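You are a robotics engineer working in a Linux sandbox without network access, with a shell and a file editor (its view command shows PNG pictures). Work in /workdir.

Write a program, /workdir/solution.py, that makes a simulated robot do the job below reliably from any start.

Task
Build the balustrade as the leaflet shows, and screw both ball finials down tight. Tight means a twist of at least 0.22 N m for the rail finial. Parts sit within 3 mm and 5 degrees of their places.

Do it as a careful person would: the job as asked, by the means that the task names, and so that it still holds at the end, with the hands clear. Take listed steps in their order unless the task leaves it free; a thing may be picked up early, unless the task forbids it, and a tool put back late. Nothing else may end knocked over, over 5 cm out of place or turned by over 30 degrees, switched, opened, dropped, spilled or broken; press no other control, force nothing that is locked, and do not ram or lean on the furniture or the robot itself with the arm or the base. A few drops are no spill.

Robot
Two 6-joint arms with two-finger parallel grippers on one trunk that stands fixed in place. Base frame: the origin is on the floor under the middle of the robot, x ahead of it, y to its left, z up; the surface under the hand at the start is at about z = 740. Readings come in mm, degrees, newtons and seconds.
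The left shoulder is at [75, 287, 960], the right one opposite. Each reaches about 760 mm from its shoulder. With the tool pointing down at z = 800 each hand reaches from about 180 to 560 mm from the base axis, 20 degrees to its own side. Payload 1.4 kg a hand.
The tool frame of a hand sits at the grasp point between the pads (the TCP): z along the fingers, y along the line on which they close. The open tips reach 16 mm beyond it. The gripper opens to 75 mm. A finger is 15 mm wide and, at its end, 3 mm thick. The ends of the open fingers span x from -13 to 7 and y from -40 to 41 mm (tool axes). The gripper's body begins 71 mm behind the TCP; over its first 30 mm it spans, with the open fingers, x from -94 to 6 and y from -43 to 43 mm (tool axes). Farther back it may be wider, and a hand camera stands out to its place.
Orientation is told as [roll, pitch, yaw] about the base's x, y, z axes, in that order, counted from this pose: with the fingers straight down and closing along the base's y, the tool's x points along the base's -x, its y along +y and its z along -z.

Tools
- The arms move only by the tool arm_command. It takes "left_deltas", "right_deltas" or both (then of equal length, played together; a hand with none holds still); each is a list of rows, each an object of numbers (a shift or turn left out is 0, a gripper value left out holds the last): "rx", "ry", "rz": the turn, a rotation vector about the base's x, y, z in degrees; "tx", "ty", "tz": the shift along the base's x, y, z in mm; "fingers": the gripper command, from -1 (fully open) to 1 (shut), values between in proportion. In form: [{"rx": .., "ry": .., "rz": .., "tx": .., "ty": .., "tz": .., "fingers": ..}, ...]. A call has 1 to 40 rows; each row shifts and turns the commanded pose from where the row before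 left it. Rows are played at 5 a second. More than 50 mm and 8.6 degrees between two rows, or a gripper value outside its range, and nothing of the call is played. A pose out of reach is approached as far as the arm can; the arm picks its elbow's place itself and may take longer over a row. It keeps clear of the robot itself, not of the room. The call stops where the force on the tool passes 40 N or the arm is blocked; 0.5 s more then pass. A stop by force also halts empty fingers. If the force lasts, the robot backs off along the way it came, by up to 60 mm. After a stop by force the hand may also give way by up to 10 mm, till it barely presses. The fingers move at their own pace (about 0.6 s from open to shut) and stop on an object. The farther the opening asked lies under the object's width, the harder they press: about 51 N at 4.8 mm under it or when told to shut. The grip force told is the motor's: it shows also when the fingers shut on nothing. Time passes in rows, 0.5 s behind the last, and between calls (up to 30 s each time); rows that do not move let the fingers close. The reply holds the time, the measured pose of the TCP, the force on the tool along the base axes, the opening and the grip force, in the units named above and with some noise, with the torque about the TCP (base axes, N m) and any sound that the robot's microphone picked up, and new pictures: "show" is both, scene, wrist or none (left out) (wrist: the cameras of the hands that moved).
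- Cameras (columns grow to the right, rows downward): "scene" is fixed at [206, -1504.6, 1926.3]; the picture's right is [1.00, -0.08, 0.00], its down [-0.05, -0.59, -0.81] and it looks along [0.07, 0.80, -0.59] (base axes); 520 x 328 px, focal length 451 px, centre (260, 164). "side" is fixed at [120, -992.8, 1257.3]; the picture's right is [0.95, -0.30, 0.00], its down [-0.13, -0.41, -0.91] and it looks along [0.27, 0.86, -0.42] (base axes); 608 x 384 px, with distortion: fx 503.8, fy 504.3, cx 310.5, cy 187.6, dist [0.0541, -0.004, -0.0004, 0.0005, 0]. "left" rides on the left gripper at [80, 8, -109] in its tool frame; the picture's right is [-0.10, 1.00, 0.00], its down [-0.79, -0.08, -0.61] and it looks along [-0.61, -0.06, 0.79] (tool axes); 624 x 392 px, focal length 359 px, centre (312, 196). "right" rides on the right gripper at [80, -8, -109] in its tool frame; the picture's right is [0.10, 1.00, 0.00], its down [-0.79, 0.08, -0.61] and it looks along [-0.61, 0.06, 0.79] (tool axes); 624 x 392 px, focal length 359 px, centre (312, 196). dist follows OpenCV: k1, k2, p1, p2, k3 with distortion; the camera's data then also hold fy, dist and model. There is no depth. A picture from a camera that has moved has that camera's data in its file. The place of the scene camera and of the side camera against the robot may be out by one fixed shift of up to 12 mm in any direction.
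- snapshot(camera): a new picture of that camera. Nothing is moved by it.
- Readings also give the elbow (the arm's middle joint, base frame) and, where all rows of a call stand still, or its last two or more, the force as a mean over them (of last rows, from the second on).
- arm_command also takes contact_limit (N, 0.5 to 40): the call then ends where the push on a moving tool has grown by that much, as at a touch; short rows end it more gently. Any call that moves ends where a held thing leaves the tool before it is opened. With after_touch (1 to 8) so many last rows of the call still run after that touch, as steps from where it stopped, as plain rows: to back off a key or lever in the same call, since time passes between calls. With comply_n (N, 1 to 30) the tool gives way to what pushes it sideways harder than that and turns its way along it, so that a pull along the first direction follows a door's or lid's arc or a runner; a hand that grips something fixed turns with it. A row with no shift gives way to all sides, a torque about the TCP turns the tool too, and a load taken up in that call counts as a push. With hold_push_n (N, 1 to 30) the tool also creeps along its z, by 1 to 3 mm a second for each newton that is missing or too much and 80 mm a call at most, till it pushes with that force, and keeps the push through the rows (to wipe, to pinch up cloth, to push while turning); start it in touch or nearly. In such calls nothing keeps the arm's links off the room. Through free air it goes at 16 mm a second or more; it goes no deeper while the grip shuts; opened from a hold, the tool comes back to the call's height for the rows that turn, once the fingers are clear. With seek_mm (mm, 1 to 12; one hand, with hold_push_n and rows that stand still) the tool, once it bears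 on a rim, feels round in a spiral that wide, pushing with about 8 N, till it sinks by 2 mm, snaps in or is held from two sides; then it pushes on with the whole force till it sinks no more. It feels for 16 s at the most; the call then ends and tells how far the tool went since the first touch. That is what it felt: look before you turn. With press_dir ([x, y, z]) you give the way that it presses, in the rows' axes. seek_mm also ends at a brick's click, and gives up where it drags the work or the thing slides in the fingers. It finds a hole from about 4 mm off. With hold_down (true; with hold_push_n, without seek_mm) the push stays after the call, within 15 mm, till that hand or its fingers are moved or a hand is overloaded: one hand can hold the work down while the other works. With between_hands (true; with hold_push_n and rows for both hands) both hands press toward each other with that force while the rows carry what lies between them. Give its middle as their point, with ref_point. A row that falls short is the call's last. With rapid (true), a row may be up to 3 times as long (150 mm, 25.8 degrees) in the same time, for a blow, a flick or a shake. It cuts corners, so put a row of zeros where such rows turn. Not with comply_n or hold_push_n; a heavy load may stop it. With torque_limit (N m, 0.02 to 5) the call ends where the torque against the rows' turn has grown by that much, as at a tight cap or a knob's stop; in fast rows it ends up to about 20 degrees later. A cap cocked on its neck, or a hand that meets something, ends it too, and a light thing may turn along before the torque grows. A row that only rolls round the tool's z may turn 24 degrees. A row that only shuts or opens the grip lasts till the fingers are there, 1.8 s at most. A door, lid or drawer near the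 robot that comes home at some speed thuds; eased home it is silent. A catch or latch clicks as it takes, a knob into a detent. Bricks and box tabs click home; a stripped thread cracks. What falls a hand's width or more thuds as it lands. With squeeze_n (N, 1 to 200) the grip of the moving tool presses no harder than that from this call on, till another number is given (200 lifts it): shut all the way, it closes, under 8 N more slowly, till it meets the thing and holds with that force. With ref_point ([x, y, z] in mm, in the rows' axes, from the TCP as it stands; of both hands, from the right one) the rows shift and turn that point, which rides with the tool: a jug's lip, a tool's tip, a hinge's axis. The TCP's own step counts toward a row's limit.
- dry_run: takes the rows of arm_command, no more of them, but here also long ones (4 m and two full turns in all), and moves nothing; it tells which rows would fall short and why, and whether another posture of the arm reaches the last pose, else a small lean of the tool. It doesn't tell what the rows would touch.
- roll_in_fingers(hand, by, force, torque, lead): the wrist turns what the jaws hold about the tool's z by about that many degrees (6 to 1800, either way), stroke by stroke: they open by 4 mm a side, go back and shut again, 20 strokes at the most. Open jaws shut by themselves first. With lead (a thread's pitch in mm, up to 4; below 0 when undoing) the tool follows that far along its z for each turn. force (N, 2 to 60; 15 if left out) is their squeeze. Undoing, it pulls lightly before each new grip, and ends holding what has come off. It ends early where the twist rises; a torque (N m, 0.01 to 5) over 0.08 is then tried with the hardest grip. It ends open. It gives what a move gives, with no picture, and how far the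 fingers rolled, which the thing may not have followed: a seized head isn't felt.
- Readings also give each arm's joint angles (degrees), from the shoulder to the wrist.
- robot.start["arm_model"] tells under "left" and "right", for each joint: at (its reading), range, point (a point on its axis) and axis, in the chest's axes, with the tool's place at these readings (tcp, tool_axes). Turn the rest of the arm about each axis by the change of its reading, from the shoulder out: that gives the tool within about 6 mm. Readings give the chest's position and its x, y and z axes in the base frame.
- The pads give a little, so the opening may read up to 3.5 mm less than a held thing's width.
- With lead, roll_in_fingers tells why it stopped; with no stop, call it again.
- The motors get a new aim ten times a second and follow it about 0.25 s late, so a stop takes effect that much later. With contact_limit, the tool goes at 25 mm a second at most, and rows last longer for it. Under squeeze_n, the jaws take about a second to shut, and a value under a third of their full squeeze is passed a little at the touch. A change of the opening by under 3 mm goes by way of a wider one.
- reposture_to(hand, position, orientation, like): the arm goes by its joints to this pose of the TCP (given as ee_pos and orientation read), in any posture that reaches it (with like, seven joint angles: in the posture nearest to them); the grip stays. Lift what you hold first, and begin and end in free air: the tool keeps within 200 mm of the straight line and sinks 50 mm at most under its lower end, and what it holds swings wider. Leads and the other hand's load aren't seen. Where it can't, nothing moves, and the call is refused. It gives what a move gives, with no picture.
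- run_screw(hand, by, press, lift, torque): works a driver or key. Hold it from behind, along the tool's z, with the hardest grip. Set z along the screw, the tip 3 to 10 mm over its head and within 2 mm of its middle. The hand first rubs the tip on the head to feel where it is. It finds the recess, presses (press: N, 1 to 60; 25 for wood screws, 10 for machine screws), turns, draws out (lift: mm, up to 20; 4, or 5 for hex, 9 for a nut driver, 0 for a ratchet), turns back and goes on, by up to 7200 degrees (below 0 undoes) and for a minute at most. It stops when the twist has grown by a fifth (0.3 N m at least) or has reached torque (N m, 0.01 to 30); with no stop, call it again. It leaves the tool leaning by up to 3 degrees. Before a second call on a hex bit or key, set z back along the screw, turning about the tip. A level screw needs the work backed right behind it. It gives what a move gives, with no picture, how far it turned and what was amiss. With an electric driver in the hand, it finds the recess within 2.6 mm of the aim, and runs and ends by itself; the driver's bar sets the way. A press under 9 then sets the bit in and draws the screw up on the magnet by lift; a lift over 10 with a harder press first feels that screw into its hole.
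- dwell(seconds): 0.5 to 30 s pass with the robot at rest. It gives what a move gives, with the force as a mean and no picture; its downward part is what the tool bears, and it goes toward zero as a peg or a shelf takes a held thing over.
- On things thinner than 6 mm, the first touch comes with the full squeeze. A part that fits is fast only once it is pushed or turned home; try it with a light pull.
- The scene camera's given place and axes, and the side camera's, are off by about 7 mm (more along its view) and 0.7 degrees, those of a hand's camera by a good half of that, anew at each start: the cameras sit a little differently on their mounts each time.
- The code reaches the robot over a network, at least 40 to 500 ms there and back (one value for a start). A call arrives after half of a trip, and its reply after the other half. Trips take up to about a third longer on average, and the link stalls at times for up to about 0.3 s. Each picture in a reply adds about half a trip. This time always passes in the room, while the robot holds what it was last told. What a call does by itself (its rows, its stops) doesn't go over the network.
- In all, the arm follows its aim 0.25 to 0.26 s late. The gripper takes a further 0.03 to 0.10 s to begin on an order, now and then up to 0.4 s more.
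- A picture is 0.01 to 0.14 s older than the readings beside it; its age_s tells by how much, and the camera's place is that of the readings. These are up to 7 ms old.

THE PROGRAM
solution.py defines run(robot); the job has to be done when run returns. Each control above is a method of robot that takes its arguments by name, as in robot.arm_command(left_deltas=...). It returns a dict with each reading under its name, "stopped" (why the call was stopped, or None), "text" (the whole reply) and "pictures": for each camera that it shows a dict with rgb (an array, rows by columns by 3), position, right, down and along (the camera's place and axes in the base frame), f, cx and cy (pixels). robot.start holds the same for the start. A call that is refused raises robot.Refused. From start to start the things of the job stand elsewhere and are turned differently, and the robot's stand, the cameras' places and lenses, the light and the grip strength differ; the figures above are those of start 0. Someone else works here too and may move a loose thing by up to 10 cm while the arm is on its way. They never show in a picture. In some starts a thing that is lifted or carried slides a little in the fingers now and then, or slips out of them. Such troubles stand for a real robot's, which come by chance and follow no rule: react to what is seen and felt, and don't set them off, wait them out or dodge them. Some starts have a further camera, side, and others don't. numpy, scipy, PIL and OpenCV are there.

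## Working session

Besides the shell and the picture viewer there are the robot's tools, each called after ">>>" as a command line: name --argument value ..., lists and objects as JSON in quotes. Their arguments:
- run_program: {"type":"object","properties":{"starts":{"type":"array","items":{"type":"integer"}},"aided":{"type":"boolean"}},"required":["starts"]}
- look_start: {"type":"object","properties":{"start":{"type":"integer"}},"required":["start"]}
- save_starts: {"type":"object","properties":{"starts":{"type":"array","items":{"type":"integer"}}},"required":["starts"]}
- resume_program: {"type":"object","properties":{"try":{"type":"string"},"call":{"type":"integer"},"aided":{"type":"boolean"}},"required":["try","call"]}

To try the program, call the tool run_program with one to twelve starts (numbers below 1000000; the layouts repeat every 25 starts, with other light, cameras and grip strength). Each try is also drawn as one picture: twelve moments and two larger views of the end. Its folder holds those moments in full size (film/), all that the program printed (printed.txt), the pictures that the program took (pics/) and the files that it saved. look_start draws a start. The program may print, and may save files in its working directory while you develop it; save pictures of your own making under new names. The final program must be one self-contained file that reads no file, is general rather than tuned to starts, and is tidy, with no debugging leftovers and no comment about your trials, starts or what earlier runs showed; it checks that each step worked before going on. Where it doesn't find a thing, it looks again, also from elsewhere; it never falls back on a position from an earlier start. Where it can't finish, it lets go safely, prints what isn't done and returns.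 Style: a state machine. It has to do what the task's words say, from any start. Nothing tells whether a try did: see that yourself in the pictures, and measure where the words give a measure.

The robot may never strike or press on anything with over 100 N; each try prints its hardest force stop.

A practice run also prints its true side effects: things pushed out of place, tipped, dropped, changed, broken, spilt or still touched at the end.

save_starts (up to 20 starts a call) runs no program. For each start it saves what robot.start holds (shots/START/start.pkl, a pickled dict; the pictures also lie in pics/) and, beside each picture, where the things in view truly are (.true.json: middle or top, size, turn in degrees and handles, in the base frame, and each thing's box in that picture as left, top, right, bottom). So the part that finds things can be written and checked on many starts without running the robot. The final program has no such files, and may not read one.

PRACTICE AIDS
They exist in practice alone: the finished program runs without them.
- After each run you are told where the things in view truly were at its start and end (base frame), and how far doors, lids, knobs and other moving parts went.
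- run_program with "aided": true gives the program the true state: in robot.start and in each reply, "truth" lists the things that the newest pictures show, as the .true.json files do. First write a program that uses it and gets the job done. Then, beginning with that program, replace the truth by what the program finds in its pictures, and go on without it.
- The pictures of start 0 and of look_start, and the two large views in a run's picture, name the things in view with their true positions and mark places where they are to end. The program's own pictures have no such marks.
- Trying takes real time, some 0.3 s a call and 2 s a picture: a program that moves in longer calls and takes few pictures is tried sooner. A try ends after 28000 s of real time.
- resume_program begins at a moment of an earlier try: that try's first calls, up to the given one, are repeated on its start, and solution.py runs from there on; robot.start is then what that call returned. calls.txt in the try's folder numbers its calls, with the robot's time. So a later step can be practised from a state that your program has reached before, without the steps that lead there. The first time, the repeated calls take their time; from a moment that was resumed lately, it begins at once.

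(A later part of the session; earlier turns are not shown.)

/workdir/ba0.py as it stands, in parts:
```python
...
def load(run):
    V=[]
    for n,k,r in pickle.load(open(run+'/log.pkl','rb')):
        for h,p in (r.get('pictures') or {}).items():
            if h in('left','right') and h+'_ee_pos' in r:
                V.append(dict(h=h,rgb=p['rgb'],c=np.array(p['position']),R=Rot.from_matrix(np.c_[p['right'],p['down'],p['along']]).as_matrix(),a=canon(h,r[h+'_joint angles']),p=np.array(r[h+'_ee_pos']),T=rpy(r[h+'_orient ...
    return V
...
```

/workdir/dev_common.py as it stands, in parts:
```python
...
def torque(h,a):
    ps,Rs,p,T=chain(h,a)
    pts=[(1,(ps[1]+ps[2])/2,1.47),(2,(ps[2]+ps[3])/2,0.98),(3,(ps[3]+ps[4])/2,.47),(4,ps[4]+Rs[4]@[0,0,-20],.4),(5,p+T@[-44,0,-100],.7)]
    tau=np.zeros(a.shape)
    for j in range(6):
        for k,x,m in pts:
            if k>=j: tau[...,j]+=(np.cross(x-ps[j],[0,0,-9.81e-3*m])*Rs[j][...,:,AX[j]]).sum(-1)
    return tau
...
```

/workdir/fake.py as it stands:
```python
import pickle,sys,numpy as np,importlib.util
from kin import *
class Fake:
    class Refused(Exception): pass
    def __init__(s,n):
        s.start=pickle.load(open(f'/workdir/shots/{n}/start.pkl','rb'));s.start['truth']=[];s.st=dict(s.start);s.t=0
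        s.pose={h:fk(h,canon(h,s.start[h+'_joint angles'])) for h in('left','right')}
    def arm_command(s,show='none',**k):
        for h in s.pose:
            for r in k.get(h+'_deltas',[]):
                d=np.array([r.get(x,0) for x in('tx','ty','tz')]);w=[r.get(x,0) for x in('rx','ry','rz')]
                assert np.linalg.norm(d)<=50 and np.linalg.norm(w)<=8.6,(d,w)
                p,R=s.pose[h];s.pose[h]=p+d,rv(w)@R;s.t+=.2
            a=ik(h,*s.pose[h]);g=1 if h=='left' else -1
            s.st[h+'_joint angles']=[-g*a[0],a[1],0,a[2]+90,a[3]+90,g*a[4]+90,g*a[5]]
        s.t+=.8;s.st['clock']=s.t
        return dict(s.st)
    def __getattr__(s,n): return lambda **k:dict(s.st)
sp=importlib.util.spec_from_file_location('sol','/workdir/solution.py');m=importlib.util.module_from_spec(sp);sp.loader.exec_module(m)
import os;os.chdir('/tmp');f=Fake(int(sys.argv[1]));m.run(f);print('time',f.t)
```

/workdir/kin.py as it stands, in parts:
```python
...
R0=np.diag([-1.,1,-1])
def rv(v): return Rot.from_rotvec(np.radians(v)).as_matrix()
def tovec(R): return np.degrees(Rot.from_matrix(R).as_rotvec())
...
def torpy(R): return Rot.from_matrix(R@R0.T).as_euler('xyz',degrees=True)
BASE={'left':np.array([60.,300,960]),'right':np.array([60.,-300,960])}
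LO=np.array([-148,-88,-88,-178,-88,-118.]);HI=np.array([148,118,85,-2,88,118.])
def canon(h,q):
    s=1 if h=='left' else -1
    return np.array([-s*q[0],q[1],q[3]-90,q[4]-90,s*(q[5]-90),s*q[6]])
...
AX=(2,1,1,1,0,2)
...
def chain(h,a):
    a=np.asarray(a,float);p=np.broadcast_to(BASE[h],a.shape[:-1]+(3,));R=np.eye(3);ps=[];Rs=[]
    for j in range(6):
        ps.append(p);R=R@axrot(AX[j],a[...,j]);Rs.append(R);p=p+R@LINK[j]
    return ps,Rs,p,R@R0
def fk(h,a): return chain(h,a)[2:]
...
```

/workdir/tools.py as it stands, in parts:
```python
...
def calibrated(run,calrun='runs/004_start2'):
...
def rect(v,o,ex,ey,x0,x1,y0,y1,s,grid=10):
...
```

View /workdir/v/m.png

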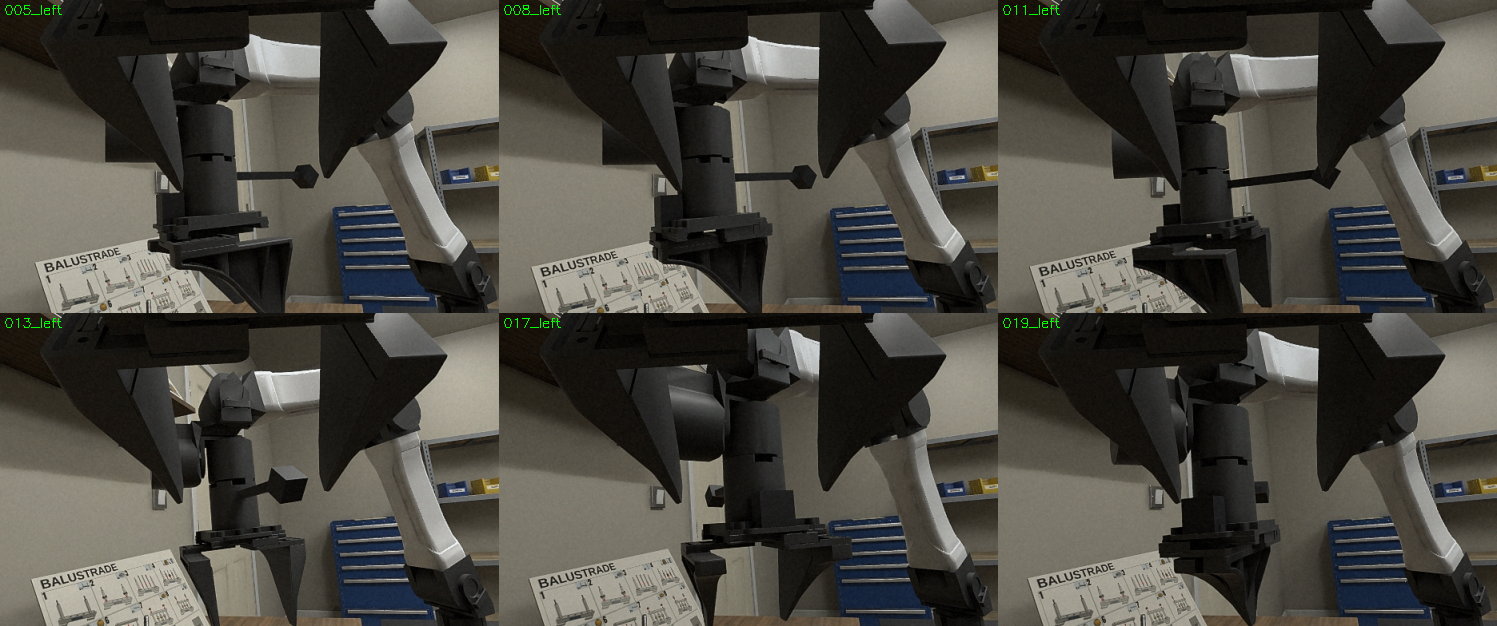

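```bash
cd /workdir; cat > t7.py <<'E'
from tools import *
def jac(h,a):
    ps,Rs,p,T=chain(h,a);z=np.array([Rs[j][:,AX[j]] for j in range(6)])
    return np.vstack([np.cross(z,p-np.array(ps)).T/1000,z.T])
for run in ('006_start27','006_start77','004_start0','004_start2'):
    L=pickle.load(open(f'runs/{run}/log.pkl','rb'));X=[];Y=[];Js=[]
    for n,k,r in L:
        if k.get('h')=='left':
            a=canon('left',r['left_joint angles']);Js.append(jac('left',a))
            Y.append(np.r_[r['left_ft_force'],r['left_moment']]);X.append(k['cmd']-a)
    X,Y,Js=map(np.array,(X,Y,Js));print(run,len(X),Y.std(0))
    def pred(x):
        t=-X*x[:6];W=np.array([1,1,1,x[6],x[6],x[6]])
        A=Js*W[:,None]
        return W*np.linalg.solve(A@A.transpose(0,2,1)+x[7]**2*np.eye(6),(A@t[...,None]))[...,0]
    s=least_squares(lambda x:((pred(x)-Y)/Y.std(0)).ravel(),[1.4,1.4,1.4,.17,.17,.17,.2,.03],loss='soft_l1');print(s.x.round(3),(pred(s.x)-Y).std(0))
    def pred2(x):
        t=-X*x[:6];Jv=Js[:,:3];F=np.linalg.solve(Jv@Jv.transpose(0,2,1),Jv@t[...,None])[...,0];return F
    s=least_squares(lambda x:(pred2(x)-Y[:,:3]).ravel(),[1.4,1.4,1.4,.17,.17,.17],loss='soft_l1');print('  ',s.x.round(3),(pred2(s.x)-Y[:,:3]).std(0))
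E
python3 t7.py
```

```text
006_start27 52 [1.85 0.69 1.48 0.03 0.05 0.04]
[ 0.04  0.12  1.54  0.19  0.11  0.16 -0.19  0.28] [1.33 0.65 0.71 0.02 0.03 0.02]
   [ 0.43  0.21  1.09 -0.16 -0.03  0.26] [1.08 0.52 0.86]
006_start77 82 [3.28 0.64 2.49 0.03 0.06 0.05]
[ 0.69  0.4   2.54 -0.81  0.17 -0.97 -0.    0.36] [0.94 0.55 0.94 0.03 0.06 0.05]
   [ 0.41 -0.17  1.46 -0.39  0.17  0.06] [1.05 0.56 0.84]
004_start0 132 [1.9  1.19 1.71 0.05 0.04 0.03]
[ 0.15  0.01  1.15  0.65  0.54  0.3  -0.08  0.22] [1.7  1.13 0.97 0.03 0.03 0.02]
   [ 0.54  0.29  1.01  0.01 -0.01  0.77] [1.43 0.89 1.13]
004_start2 132 [1.88 1.13 1.6  0.05 0.04 0.03]
[0.3  0.05 1.26 0.84 0.6  0.24 0.08 0.23] [1.58 1.02 0.82 0.02 0.02 0.02]
   [0.46 0.3  1.08 0.2  0.16 0.34] [1.34 0.89 0.95]
```

```bash
cd /workdir; cat > t8.py <<'E'
from tools import *
V=calibrated('runs/005_start2');cal,CAM=pickle.load(open('runs/004_start2/cal0.pkl','rb'))
L=pickle.load(open('runs/005_start2/log.pkl','rb'));P=[r for n,k,r in L[1:] if 'left' in (r.get('pictures') or {})]
ims=[]
for n,r in zip([n for n in V if 'left' in n][1:7],P):
    a=canon('right',r['right_joint angles']);x=cal['right'];p,T=fk('right',a+x[:6]+x[12:18]*torque('right',a));v=V[n]
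    print(n,((v['c']-p)@T).round())
    if n[:3]=='005': ims.append(rect(v,p,T[:,0],-T[:,2],-130,130,-25,260,2.4,20))
    if n[:3]=='013': ims.append(rect(v,p,T[:,1],-T[:,2],-110,110,-25,260,2.4,20))
    if n[:3]=='017': ims.append(rect(v,p-44*T[:,0],T[:,1],-T[:,2],-110,110,-25,260,2.4,20))
im=np.hstack(ims);cv2.imwrite('v/m.png',(255*(im/255.)**.7).astype('B'))
E
python3 t8.py
```

```text
005_left [-139.  273.  -94.]
008_left [-140.  272.  -94.]
011_left [127. 278. -99.]
013_left [294.  82. -97.]
017_left [-292.  -85.  -85.]
019_left [-280.  125.  -89.]
```

View /workdir/v/m.png

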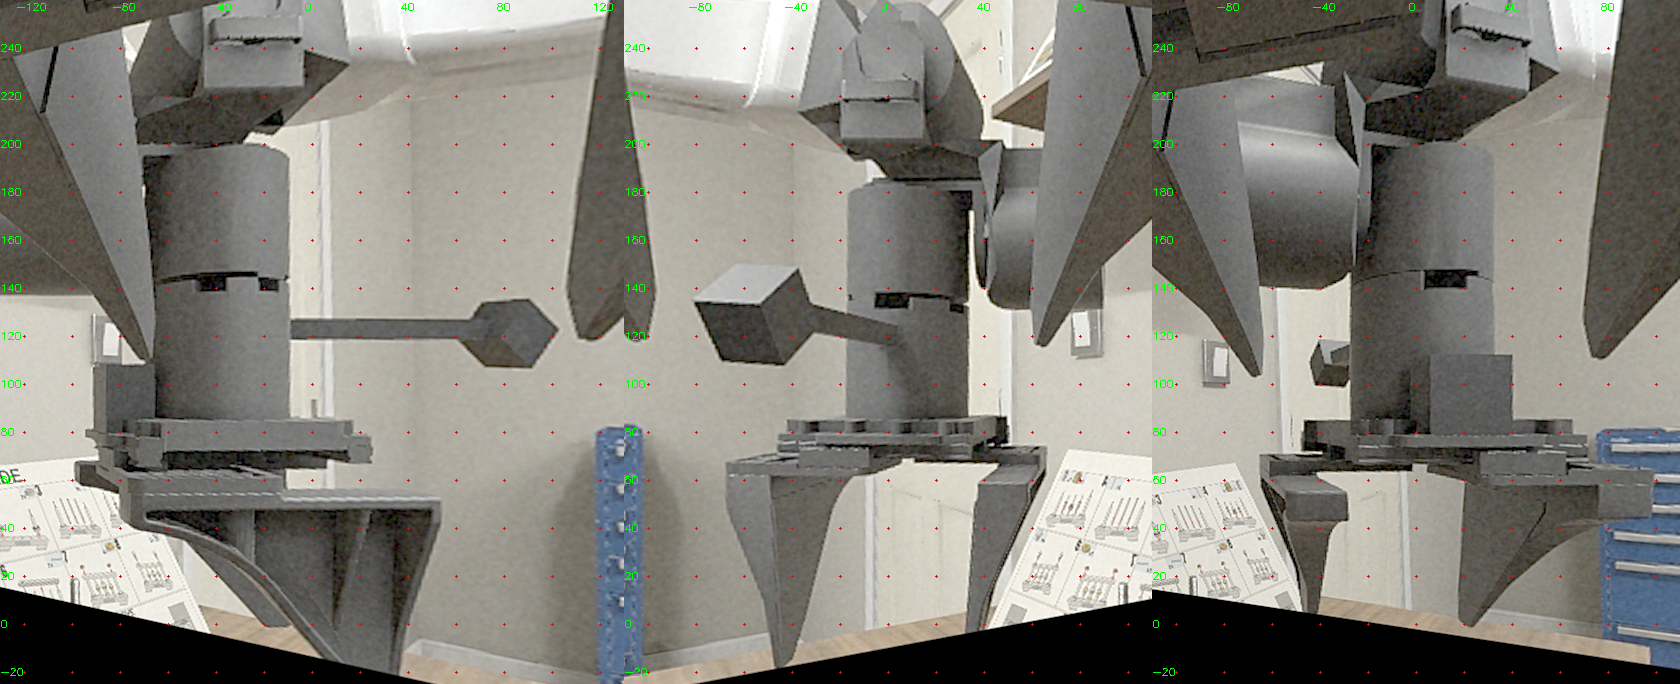

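```bash
cd /workdir; cat > dev_common.py <<'E'
import pickle,os
np.set_printoptions(precision=1,suppress=True,linewidth=150)
class Rec:
    def __init__(s,robot): s.r=robot;s.start=robot.start;s.Refused=robot.Refused;s.log=[('start',{},robot.start)];s.last=robot.start
    def __getattr__(s,n):
        def f(**k):
            r=getattr(s.r,n)(**k);s.log.append((n,k,r))
            if 'clock' in r: s.last=r
            return r
        return f
    def save(s): pickle.dump(s.log,open('log.pkl','wb'))
FR=np.array([.35,.8,.95,.9,1.05,1.03]);BI=np.array([0,0,.3,-.1,.08,0])
def torque(h,a):
    ps,Rs,p,T=chain(h,a)
    pts=[(1,(ps[1]+ps[2])/2,1.47),(2,(ps[2]+ps[3])/2,0.98),(3,(ps[3]+ps[4])/2,.47),(4,ps[4]+Rs[4]@[0,0,-20],.4),(5,p+T@[-44,0,-100],.7)]
    tau=np.zeros(a.shape)
    for j in range(6):
        for k,x,m in pts:
            if k>=j: tau[...,j]+=(np.cross(x-ps[j],[0,0,-9.81e-3*m])*Rs[j][...,:,AX[j]]).sum(-1)
    return tau
def jac(h,a):
    ps,Rs,p,T=chain(h,a);z=np.array([Rs[j][:,AX[j]] for j in range(6)])
    return np.vstack([np.cross(z,p-np.array(ps)).T/1000,z.T])
def toolR(az,tilt): return rv([0,0,az])@rv([0,-tilt,0])@R0
class Arm:
    def __init__(s,robot,h,cal):
        s.r=robot;s.h=h;s.x=cal[0][h];s.cam=cal[1][h];s.cmd=s.meas();s.want=s.cmd.copy();s.dir=np.zeros(6);s.trim=np.zeros(6)
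    def meas(s): return canon(s.h,s.r.last[s.h+'_joint angles'])
    def err(s,a,d): return s.x[:6]+s.x[12:18]*torque(s.h,a)+s.x[18:24]*d
    def pose(s): a=s.meas();return fk(s.h,a+s.err(a,np.clip((s.cmd-a)/.5,-1,1)))
    def ok(s,p,R):
        m=ik(s.h,p,R);m=m-s.err(m,0);return ((m>LO+2)&(m<HI-2)).all(-1)
    def ik(s,p,R):
        a=ik(s.h,p,R);m=a-s.err(a,0);assert ((m>LO)&(m<HI)).all(),(m,p,s.h)
        return m
    def sync(s):
        a=s.meas();p,T=fk(s.h,a);s.r.reposture_to(hand=s.h,position=p.tolist(),orientation=torpy(T).tolist());s.cmd=a.copy();s.want=a.copy()
    def send(s,C,g=None,show='none',rest=0,**k):
        Q=[s.cmd]
        for c in C:
            (p0,p1),(Ra,Rb)=fk(s.h,np.array([Q[-1],c]));n=int(max(np.linalg.norm(p1-p0)/45,np.linalg.norm(tovec(Rb@Ra.T))/8))+1
            Q+=list(np.linspace(Q[-1],c,n+1)[1:])
        P,R=fk(s.h,np.array(Q));d=np.diff(P,axis=0);w=tovec(R[1:]@R[:-1].transpose(0,2,1))
        rows=[dict(zip(('tx','ty','tz','rx','ry','rz'),map(float,np.r_[x,y]))) for x,y in zip(d,w)]+[{}]*rest
        if g is not None: rows[0]=dict(rows[0],fingers=g)
        bad=False
        while rows:
            r=s.r.arm_command(**{s.h+'_deltas':rows[:40]},show=show if len(rows)<=40 else 'none',**k);rows=rows[40:]
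            if r['stopped'] or 'reach' in r['text']: bad=True;print('!!',len(s.r.log),s.h,r['stopped'],[l[-120:] for l in r['text'].split('\n') if 'reach' in l]);break
        s.cmd=C[-1].copy();s.r.log[-1][1]['cmd']=s.cmd.copy();s.r.log[-1][1]['h']=s.h
        for l in r['text'].split('\n'):
            if 'sound' in l or 'microph' in l or 'hear' in l: print('SND',len(s.r.log),l)
        if bad: s.sync()
        return r
    def follow(s,W,**k):
        C=[];prev=s.want
        for w in W:
            v=w-prev;s.dir=np.where(abs(v)>.03,np.sign(v),s.dir);C.append(w+FR*s.dir-BI+s.trim);prev=w
        s.want=W[-1].copy()
        return s.send(np.array(C),**k)
    def goj(s,a,speed=1,**k):
        a=np.array(a,float);n=1;s.trim=np.zeros(6)
        while True:
            t=np.linspace(0,1,n+1)[:,None];t=t*t*(3-2*t)*.5+t*.5;W=s.want+(a-s.want)*t;P,R=fk(s.h,W)
            if np.linalg.norm(np.diff(P,axis=0),axis=1).max()<33*speed and np.linalg.norm(tovec(R[1:]@R[:-1].transpose(0,2,1)),axis=1).max()<5*speed: break
            n+=1
        return s.follow(W[1:],**k)
    def go(s,p,R,**k): return s.goj(s.ik(np.array(p,float),R),**k)
    def goal(s): return fk(s.h,s.want+s.err(s.want,0))
    def line(s,p,R=None,step=12,**k):
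        p0,Ra=s.goal();R=Ra if R is None else R;p=np.array(p,float);w=tovec(R@Ra.T)
        n=int(max(np.linalg.norm(p-p0)/step,np.linalg.norm(w)/4))+1
        return s.follow(np.array([s.ik(p0+(p-p0)*t,rv(w*t)@Ra) for t in np.linspace(0,1,n+1)[1:]]),**k)
    def settle(s,p,R,back=(0,0,15),tol=.8,n=5,g=None):
        a=s.ik(p,R);d0=a-s.ik(p+back,R);d=np.where(d0<0,-1,1)*np.maximum(abs(d0),1.)
        for i in range(n):
            s.follow(np.array([a-d0*.7,a-d,a-d,a-d*.7,a-d*.45,a-d*.25,a-d*.1,a]),rest=1)
            e=s.pose()[0]-p
            if np.hypot(*e[:2])<tol and abs(e[2])<2*tol: break
            m=s.meas();s.trim+=(.9 if i==0 else .6)*(a+s.err(a,0)-m-s.err(m,s.dir))
        return np.r_[i+1,e]
    def off(s):
        p,R=s.pose();p1,R1=s.goal();return np.r_[p-p1,tovec(R@R1.T)]
    def grip(s,g,**k): return s.send(s.cmd[None],g=g,**k)
    def snap(s,cam=None): return s.r.snapshot(camera=cam or s.h)
    def park(s): s.goj([60 if s.h=='left' else -60,-5,-10,-20,0,0])
    def az(s,p): return np.degrees(np.arctan2(*(np.array(p)-BASE[s.h])[1::-1]))
    def lookat(s,target,dist,az,down,pix=(0,-.25),**k):
        ray=np.array([-.61,0,.79])+np.array([-.79,0,-.61])*pix[1];ray/=np.linalg.norm(ray)
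        T=toolR(az,90-down-np.degrees(np.arctan2(-ray[0],ray[2])))
        s.go(np.array(target)-T@ray*dist-T@[80,0,-109],T,show='wrist',**k)
def run(robot):
    robot=Rec(robot)
    try: main(robot)
    finally: robot.save()
E
cat > e3.py <<'E'
Z=np.array([0,0,1.])
def main(robot):
    k=int(os.getcwd().split('start')[-1])
    cal=pickle.load(open(f'/workdir/runs/004_start{k}/cal0.pkl','rb'))
    L,R=[Arm(robot,h,cal) for h in('left','right')]
    T=lambda i:np.array(robot.last['truth'][i]['centre'])
    tilt=lambda i:robot.last['truth'][i]['tilt']
    def station(x):
        y=np.radians(robot.last['truth'][0]['yaw']);e=np.array([np.cos(y),np.sin(y),0]);e*=np.sign(e[1]);return T(0)*[1,1,0]+e*x+[0,0,740]
    for A in(L,R):
        a=A.want.copy();a[1:]=[-5,-10,-20,0,0];A.goj(a);A.park()
    def pick(A,i,t,dz,depth=0,az=None,top=1000):
        c=T(i);Q=toolR(A.az(c) if az is None else az,t);p=c+Z*dz-Q[:,2]*depth
        up=p-Q[:,2]*70
        hi=up*[1,1,0]+Z*max(top,up[2])
        while not A.ok(hi,Q): hi=hi-10*rv([0,0,A.az(c)])[:,0]
        A.go(hi,Q,g=-1);A.line(up,step=25,show='wrist');e=A.settle(p+Z*3,Q,-Q[:,2]*20,1.5,2);A.line(p);r=A.grip(1,show='wrist');print('pick',i,e,'gap',r[A.h+'_finger_gap'],T(i)-c)
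        A.line(p+Z*70,step=10);A.line(hi,step=25);return Q,T(i)-A.pose()[0]
    def over(A,i,p,Q):
        "centre of thing i to p, closed on truth"
        off=T(i)-A.pose()[0];A.line(p-off+Z*15,Q)
        off=T(i)-A.pose()[0];e=A.settle(p-off,Q);return p-off,e
    def show(A,B,zc):
        sg=1 if A is L else -1;back=A.want.copy()
        A.go([330,sg*40,1040],toolR(-sg*45,15));B.lookat([330,sg*40,1040+zc],135,sg*60,0,pix=(0,-.33))
        A.go([330,sg*40,1040],toolR(-sg*90,50));B.snap();B.park();A.goj(back)
    def putback(A,i,c,Q):
        off=T(i)-A.pose()[0];A.line(c-off+Z*70,Q,step=25);A.line(c-off+Z*10);A.line(c-off,step=4);A.grip(-1);A.line(c-off+Z*70);A.go((c*[1,1,0]*.7+BASE[A.h]*[1,1,0]*.3)+Z*1020,Q)
    def wander(A,n):
        rng=np.random.default_rng(1);back=A.want.copy();sg=1 if A is L else -1
        while n:
            p=rng.uniform([250,-50,1010],[520,450,1100])*[1,sg,1];Q=toolR(A.az(p)+rng.uniform(-70,70),rng.uniform(-10,60))
            if A.ok(p,Q): A.go(p,Q);n-=1
        A.goj(back)
    def probe(A,i,p,Q,offs,depth):
        for o in offs:
            o=np.r_[o,0.];q,e=over(A,i,p+o+Z*4,Q);a=T(i)-p;b0=T(0)
            A.line(q-Z*(4+depth),step=2.5,rest=1)
            print(' probe',o[:2],'it',e[0],'at',a,'->',T(i)-p,'F',robot.last[A.h+'_ft_force'],'lag',A.off()[:3],'base',T(0)-b0)
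            A.line(q+Z*15,step=6)
    if k==2:
        Q,off=pick(L,2,32,-6,11);wander(L,10)
        s=station(126);Q=toolR(L.az(s),32);L.go(s+Z*260-30*rv([0,0,L.az(s)])[:,0],Q,show='wrist')
        q,e=over(L,2,s+Z*(165+9+8),Q);L.snap();L.line(q-Z*45,step=4,rest=1,show='wrist');print('cover',e,T(2)-s,L.off())
        r=L.grip(-1,rest=3,show='wrist');print(T(2)-s,tilt(2));L.line(L.goal()[0]-Q[:,2]*70+Z*30,show='wrist')
        Q,off=pick(L,5,36,15,0,top=1010);wander(L,6)
        s=station(63);Q=toolR(L.az(s),36);L.go(s+Z*320-60*rv([0,0,L.az(s)])[:,0],Q)
        L.line(s+Z*(37+82+30)-off,Q,show='wrist');print('rod tilt',tilt(5))
        probe(L,5,s+Z*(37+82),Q,[(0,0),(2,0),(0,3),(-4,0),(0,-5),(6,0)],18)
        q,e=over(L,5,s+Z*(37+82+4),Q);L.line(q-Z*30,step=3,show='wrist');print(T(5)-s);L.grip(-1,rest=2,show='wrist');print('rod',T(5)-s,tilt(5))
        L.line(L.goal()[0]-Q[:,2]*130+Z*30,show='wrist')
        Q,off=pick(L,8,36,10,0);Q=toolR(L.az(s),36);L.go(s+Z*290-40*rv([0,0,L.az(s)])[:,0],Q,show='wrist');tip=T(5)+Z*82
        probe(L,8,tip+Z*23,Q,[(0,0),(2,0),(0,3),(-4,0),(0,-5)],18)
        q,e=over(L,8,tip+Z*27,Q);L.line(q-Z*60,step=4,show='wrist');L.grip(-1,rest=2,show='wrist');print('sleeve',T(8)-s,tilt(8),T(5)-s,tilt(5));L.line(L.goal()[0]-Q[:,2]*100+Z*40,show='wrist')
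        L.park()
        for i,dz,dp in((11,0,0),(9,2,2),(13,-1,12)):
            c=T(i);Q,off=pick(R,i,15,dz,dp);show(R,L,-dp);putback(R,i,c,Q)
        R.park()
        for y in(-300,-380): R.lookat([740,y,900],190,-5,15,pix=(0,-.3))
    else:
        c=T(15);Q,off=pick(R,15,0,5,0,top=950);print(off);show(R,L,0);wander(R,10)
        s=station(-126);Q=toolR(R.az(s)+80,0);R.go(s+Z*262,Q,show='wrist')
        q,e=over(R,15,s+Z*(209+23+4),Q);R.snap()
        for d in(4,8,12,16,20): R.line(q-Z*d,step=2);print('fin',d,T(15)-s,robot.last['right_ft_force'],R.cmd-R.meas())
        R.line(q-Z*12);q=R.pose()[0];az=R.az(s)
        for n in range(14):
            W=[R.ik(q-Z*(4 if n<2 else 0),toolR(az+a,0)) for a in np.linspace(80,-80,24)[1:]]
            R.follow(np.array(W),rest=1);t=robot.last['truth'][15];print('stroke',n,T(15)-s,t['yaw'],t['tilt'],'lag',(R.cmd-R.meas())[5].round(1),'M',robot.last['right_moment'][2],T(0),robot.last['truth'][0]['yaw'])
            q=q*[1,1,0]+Z*R.pose()[0][2]
            R.grip(-.4);R.follow(np.array([R.ik(q,toolR(az+a,0)) for a in np.linspace(-80,80,24)[1:]]),show='wrist');R.grip(1)
            if n==8: L.lookat(s+Z*210,250,-55,10);L.park()
        r=robot.roll_in_fingers(hand='right',by=360,force=30,torque=.3,lead=1.25);print(r['text'][-700:],robot.last['truth'][15]);R.sync()
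        R.grip(-1);R.line(R.pose()[0]+Z*25);R.park()
        s=station(126);Q=toolR(L.az(s),50);L.go(s+Z*260-Q[:,2]*80,Q,g=-1);L.line(s+Z*120-Q[:,2]*60);L.line(s+Z*120,show='wrist');L.grip(1);b=T(0)
        for d in([0,0,10],[0,0,20],[0,0,0],[20,0,0],[40,0,0],[70,0,0],[100,0,0]):
            L.line(s+Z*120+d,step=4);print('drag',d,T(0)-b,tilt(0),robot.last['truth'][0]['yaw'],robot.last['left_ft_force'],L.off()[:3])
        L.grip(-1);L.line(L.pose()[0]-Q[:,2]*70)
E
cat kin.py dev_common.py e3.py > solution.py
python3 - <<'E'
import re
s=open('/workdir/fake.py').read()
print(len(s))
E
```

```text
1160
```

>>> run_program --starts '[0,2]' --aided true

```text
start 0: the program crashed; ended at 45 s after 15 calls; force stops 0; side effects: bal finial0 is still touched; picture: runs/007_start0/film.png
truly, at the start (base frame, mm): balustrade base middle [389.0, -48.0, 844.0], turned 93.0 degrees; post foot cover middle [319.0, 243.0, 764.0], turned 120.0 degrees; post foot cover middle [211.0, 284.0, 764.0], turned 46.0 degrees; plain baluster middle [454.0, 360.0, 837.0], turned -85.0 degrees; plain baluster middle [459.0, 300.0, 837.0], turned -85.0 degrees; plain baluster middle [464.0, 241.0, 837.0], turned -85.0 degrees; baluster sleeve middle [558.0, 90.0, 763.0], turned -71.0 degrees; baluster cup middle [313.0, 430.0, 755.0], turned -69.0 degrees; baluster sleeve middle [184.0, -18.0, 763.0], turned -103.0 degrees; baluster bead middle [522.0, -15.0, 756.0], turned -40.0 degrees; baluster bead middle [493.0, -277.0, 771.0], turned 75.0 degrees; slim urn middle [482.0, -354.0, 786.0], turned 59.0 degrees; top rail middle [258.0, -14.0, 771.0], turned -84.0 degrees; finial collar middle [240.0, -275.0, 761.0], turned -90.0 degrees; finial collar middle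 [240.0, -345.0, 761.0], turned -90.0 degrees; rail finial middle [367.0, -490.0, 763.0], turned -150.0 degrees
truly, at the end (base frame, mm): balustrade base middle [389.0, -48.0, 844.0], turned 93.0 degrees; post foot cover middle [319.0, 243.0, 764.0], turned 120.0 degrees; post foot cover middle [211.0, 284.0, 764.0], turned 46.0 degrees; plain baluster middle [454.0, 360.0, 837.0], turned -85.0 degrees; plain baluster middle [459.0, 300.0, 837.0], turned -85.0 degrees; plain baluster middle [464.0, 241.0, 837.0], turned -85.0 degrees; baluster sleeve middle [558.0, 90.0, 763.0], turned -71.0 degrees; baluster cup middle [313.0, 430.0, 755.0], turned -69.0 degrees; baluster sleeve middle [184.0, -18.0, 763.0], turned -103.0 degrees; baluster bead middle [522.0, -15.0, 756.0], turned -40.0 degrees; baluster bead middle [493.0, -277.0, 771.0], turned 75.0 degrees; slim urn middle [482.0, -354.0, 786.0], turned 59.0 degrees; top rail middle [258.0, -14.0, 771.0], turned -84.0 degrees; finial collar middle [240.0, -275.0, 761.0], turned -90.0 degrees; finial collar middle [240.0, -345.0, 761.0], turned -90.0 degrees; rail finial middle [309.0, -91.0, 1041.0], turned -75.0 degrees
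pick 15 [ 2.  -0.4  0.7  0.7] gap 34.0 [-6. -8.  0.]
[ -5.8 -13.7  -5.6]
!! 15 left None ['h, approached as far as the arm can: row 33 (row 33: the arm would meet the other arm; short by 15.0 mm and 2.0 degrees)']
Traceback (most recent call last):
  File "solution.py", line 130, in run
    try: main(robot)
         ~~~~^^^^^^^
  File "solution.py", line 192, in main
    c=T(15);Q,off=pick(R,15,0,5,0,top=950);print(off);show(R,L,0);wander(R,10)
                                                      ~~~~^^^^^^^
  File "solution.py", line 156, in show
    A.go([330,sg*40,1040],toolR(-sg*45,15));B.lookat([330,sg*40,1040+zc],135,sg*60,0,pix=(0,-.33))
                                            ~~~~~~~~^^^^^^^^^^^^^^^^^^^^^^^^^^^^^^^^^^^^^^^^^^^^^^
  File "solution.py", line 127, in lookat
    s.go(np.array(target)-T@ray*dist-T@[80,0,-109],T,show='wrist',**k)
    ~~~~^^^^^^^^^^^^^^^^^^^^^^^^^^^^^^^^^^^^^^^^^^^^^^^^^^^^^^^^^^^^^^
  File "solution.py", line 104, in go
    def go(s,p,R,**k): return s.goj(s.ik(np.array(p,float),R),**k)
                              ~~~~~^^^^^^^^^^^^^^^^^^^^^^^^^^^^^^^
  File "solution.py", line 103, in goj
    return s.follow(W[1:],**k)
           ~~~~~~~~^^^^^^^^^^^
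  File "solution.py", line 96, in follow
    return s.send(np.array(C),**k)
           ~~~~~~^^^^^^^^^^^^^^^^^
  File "solution.py", line 89, in send
    if bad: s.sync()
            ~~~~~~^^
  File "solution.py", line 73, in sync
    a=s.meas();p,T=fk(s.h,a);s.r.reposture_to(hand=s.h,position=p.tolist(),orientation=torpy(T).tolist());s.cmd=a.copy();s.want=a.copy()
                             ~~~~~~~~~~~~~~~~^^^^^^^^^^^^^^^^^^^^^^^^^^^^^^^^^^^^^^^^^^^^^^^^^^^^^^^^^^^^
  File "solution.py", line 43, in f
    r=getattr(s.r,n)(**k);s.log.append((n,k,r))
Refused: it found no way there; nothing moved

start 2: the program crashed; ended at 260 s after 106 calls; force stops 1, the hardest at 45 N; side effects: none; picture: runs/007_start2/film.png
truly, at the start (base frame, mm): balustrade base middle [515.0, -37.0, 844.0], turned -91.0 degrees; post foot cover middle [586.0, 258.0, 749.0], turned -110.0 degrees; post foot cover middle [386.0, 70.0, 749.0], turned -48.0 degrees; plain baluster middle [498.0, 355.0, 837.0], turned -88.0 degrees; plain baluster middle [500.0, 295.0, 837.0], turned -88.0 degrees; plain baluster middle [501.0, 235.0, 837.0], turned -88.0 degrees; baluster sleeve middle [578.0, 327.0, 763.0], turned 3.0 degrees; baluster cup middle [410.0, 273.0, 770.0], turned -93.0 degrees; baluster sleeve middle [315.0, 194.0, 778.0], turned 123.0 degrees; baluster bead middle [378.0, -191.0, 756.0], turned 163.0 degrees; baluster bead middle [578.0, -364.0, 756.0], turned -78.0 degrees; slim urn middle [371.0, -274.0, 786.0], turned 13.0 degrees; top rail middle [303.0, -28.0, 771.0], turned -89.0 degrees; finial collar middle [369.0, -50.0, 746.0], turned -81.0 degrees; finial collar middle [381.0, -134.0, 746.0], turned -89.0 degrees; rail finial middle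 [301.0, -364.0, 778.0], turned 162.0 degrees
truly, at the end (base frame, mm): balustrade base middle [514.0, -37.0, 844.0], turned -91.0 degrees; post foot cover middle [586.0, 258.0, 749.0], turned -110.0 degrees; post foot cover middle [516.0, 89.0, 789.0], turned -36.0 degrees; plain baluster middle [498.0, 355.0, 837.0], turned -88.0 degrees; plain baluster middle [504.0, 300.0, 837.0], turned -88.0 degrees; plain baluster middle [729.0, 162.0, 746.0], turned 47.0 degrees; baluster sleeve middle [578.0, 327.0, 763.0], turned 3.0 degrees; baluster cup middle [410.0, 273.0, 770.0], turned -93.0 degrees; baluster sleeve middle [340.0, 125.0, 751.0], turned 85.0 degrees; baluster bead middle [378.0, -191.0, 756.0], turned 163.0 degrees; baluster bead middle [578.0, -364.0, 756.0], turned -78.0 degrees; slim urn middle [371.0, -274.0, 786.0], turned 13.0 degrees; top rail middle [303.0, -28.0, 771.0], turned -89.0 degrees; finial collar middle [369.0, -50.0, 746.0], turned -81.0 degrees; finial collar middle [381.0, -134.0, 746.0], turned -89.0 degrees; rail finial middle [301.0, -364.0, 778.0], turned 162.0 degrees
.   5. ] -> [  0.9  -2.  -15. ] F [-0.1, -1.6, 1.8] lag [ 0.7 -1.1  3.1] base [0. 0. 0.]
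 probe [2. 0.] it 5.0 at [1.9 1.  3. ] -> [  0.9  -2.  -10. ] F [-0.2, 0.2, 1.3] lag [-1.6 -2.1  8. ] base [0. 0. 0.]
 probe [0. 3.] it 3.0 at [0.9 3.  6. ] -> [3.9 0.  1. ] F [-0.2, -0.7, 3.6] lag [ 3.  -2.1 17.2] base [0. 0. 0.]
 probe [-4.  0.] it 5.0 at [-4.1  0.   4. ] -> [ 0.9 -3.  -4. ] F [0.8, -0.5, 1.2] lag [ 4.  -1.3 12.2] base [0. 0. 0.]
 probe [ 0. -5.] it 4.0 at [-0.1 -6.   5. ] -> [  1.9  -4.  -15. ] F [0.8, -0.8, 2.9] lag [1.9 1.6 2.4] base [0. 0. 0.]
 probe [6. 0.] it 1.0 at [6.9 0.  3. ] -> [12.9 -6.  -1. ] F [0.1, -0.6, 5.4] lag [ 6.7 -5.7 16.7] base [0. 0. 0.]
[  7.9  -7.  118. ]
rod [101.9  16.   12. ] 94
!! 98 left stopped in row 10 (left hand): the force on the tool passed its limit at 45 N (the readings are from after the stop) (hand on the robot's body); the commanded pose is now the measured one []
!! 100 left None [", approached as far as the arm can: row 1 (row 1: the arm would meet the robot's body; short by 16.0 mm and 6.0 degrees)"]
!! 102 left None [", approached as far as the arm can: row 1 (row 1: the arm would meet the robot's body; short by 23.0 mm and 6.0 degrees)"]
pick 8 [  2.  -35.4  12.3   1.4] gap 0.0 [0. 0. 0.]
Traceback (most recent call last):
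  File "solution.py", line 130, in run
    try: main(robot)
         ~~~~^^^^^^^
  File "solution.py", line 184, in main
    probe(L,8,tip+Z*23,Q,[(0,0),(2,0),(0,3),(-4,0),(0,-5)],18)
    ~~~~~^^^^^^^^^^^^^^^^^^^^^^^^^^^^^^^^^^^^^^^^^^^^^^^^^^^^^
  File "solution.py", line 168, in probe
    o=np.r_[o,0.];q,e=over(A,i,p+o+Z*4,Q);a=T(i)-p;b0=T(0)
                      ~~~~^^^^^^^^^^^^^^^
  File "solution.py", line 152, in over
    off=T(i)-A.pose()[0];A.line(p-off+Z*15,Q)
                         ~~~~~~^^^^^^^^^^^^^^
  File "solution.py", line 109, in line
    return s.follow(np.array([s.ik(p0+(p-p0)*t,rv(w*t)@Ra) for t in np.linspace(0,1,n+1)[1:]]),**k)
                              ~~~~^^^^^^^^^^^^^^^^^^^^^^^^
  File "solution.py", line 70, in ik
    a=ik(s.h,p,R);m=a-s.err(a,0);assert ((m>LO)&(m<HI)).all(),(m,p,s.h)
                                        ~~~~~~~~~~~~~~~~~~~^^
AssertionError: (array([nan, nan, nan, nan, nan, nan]), array([ 550.1,   53.4, 1051.2]), 'left')
```

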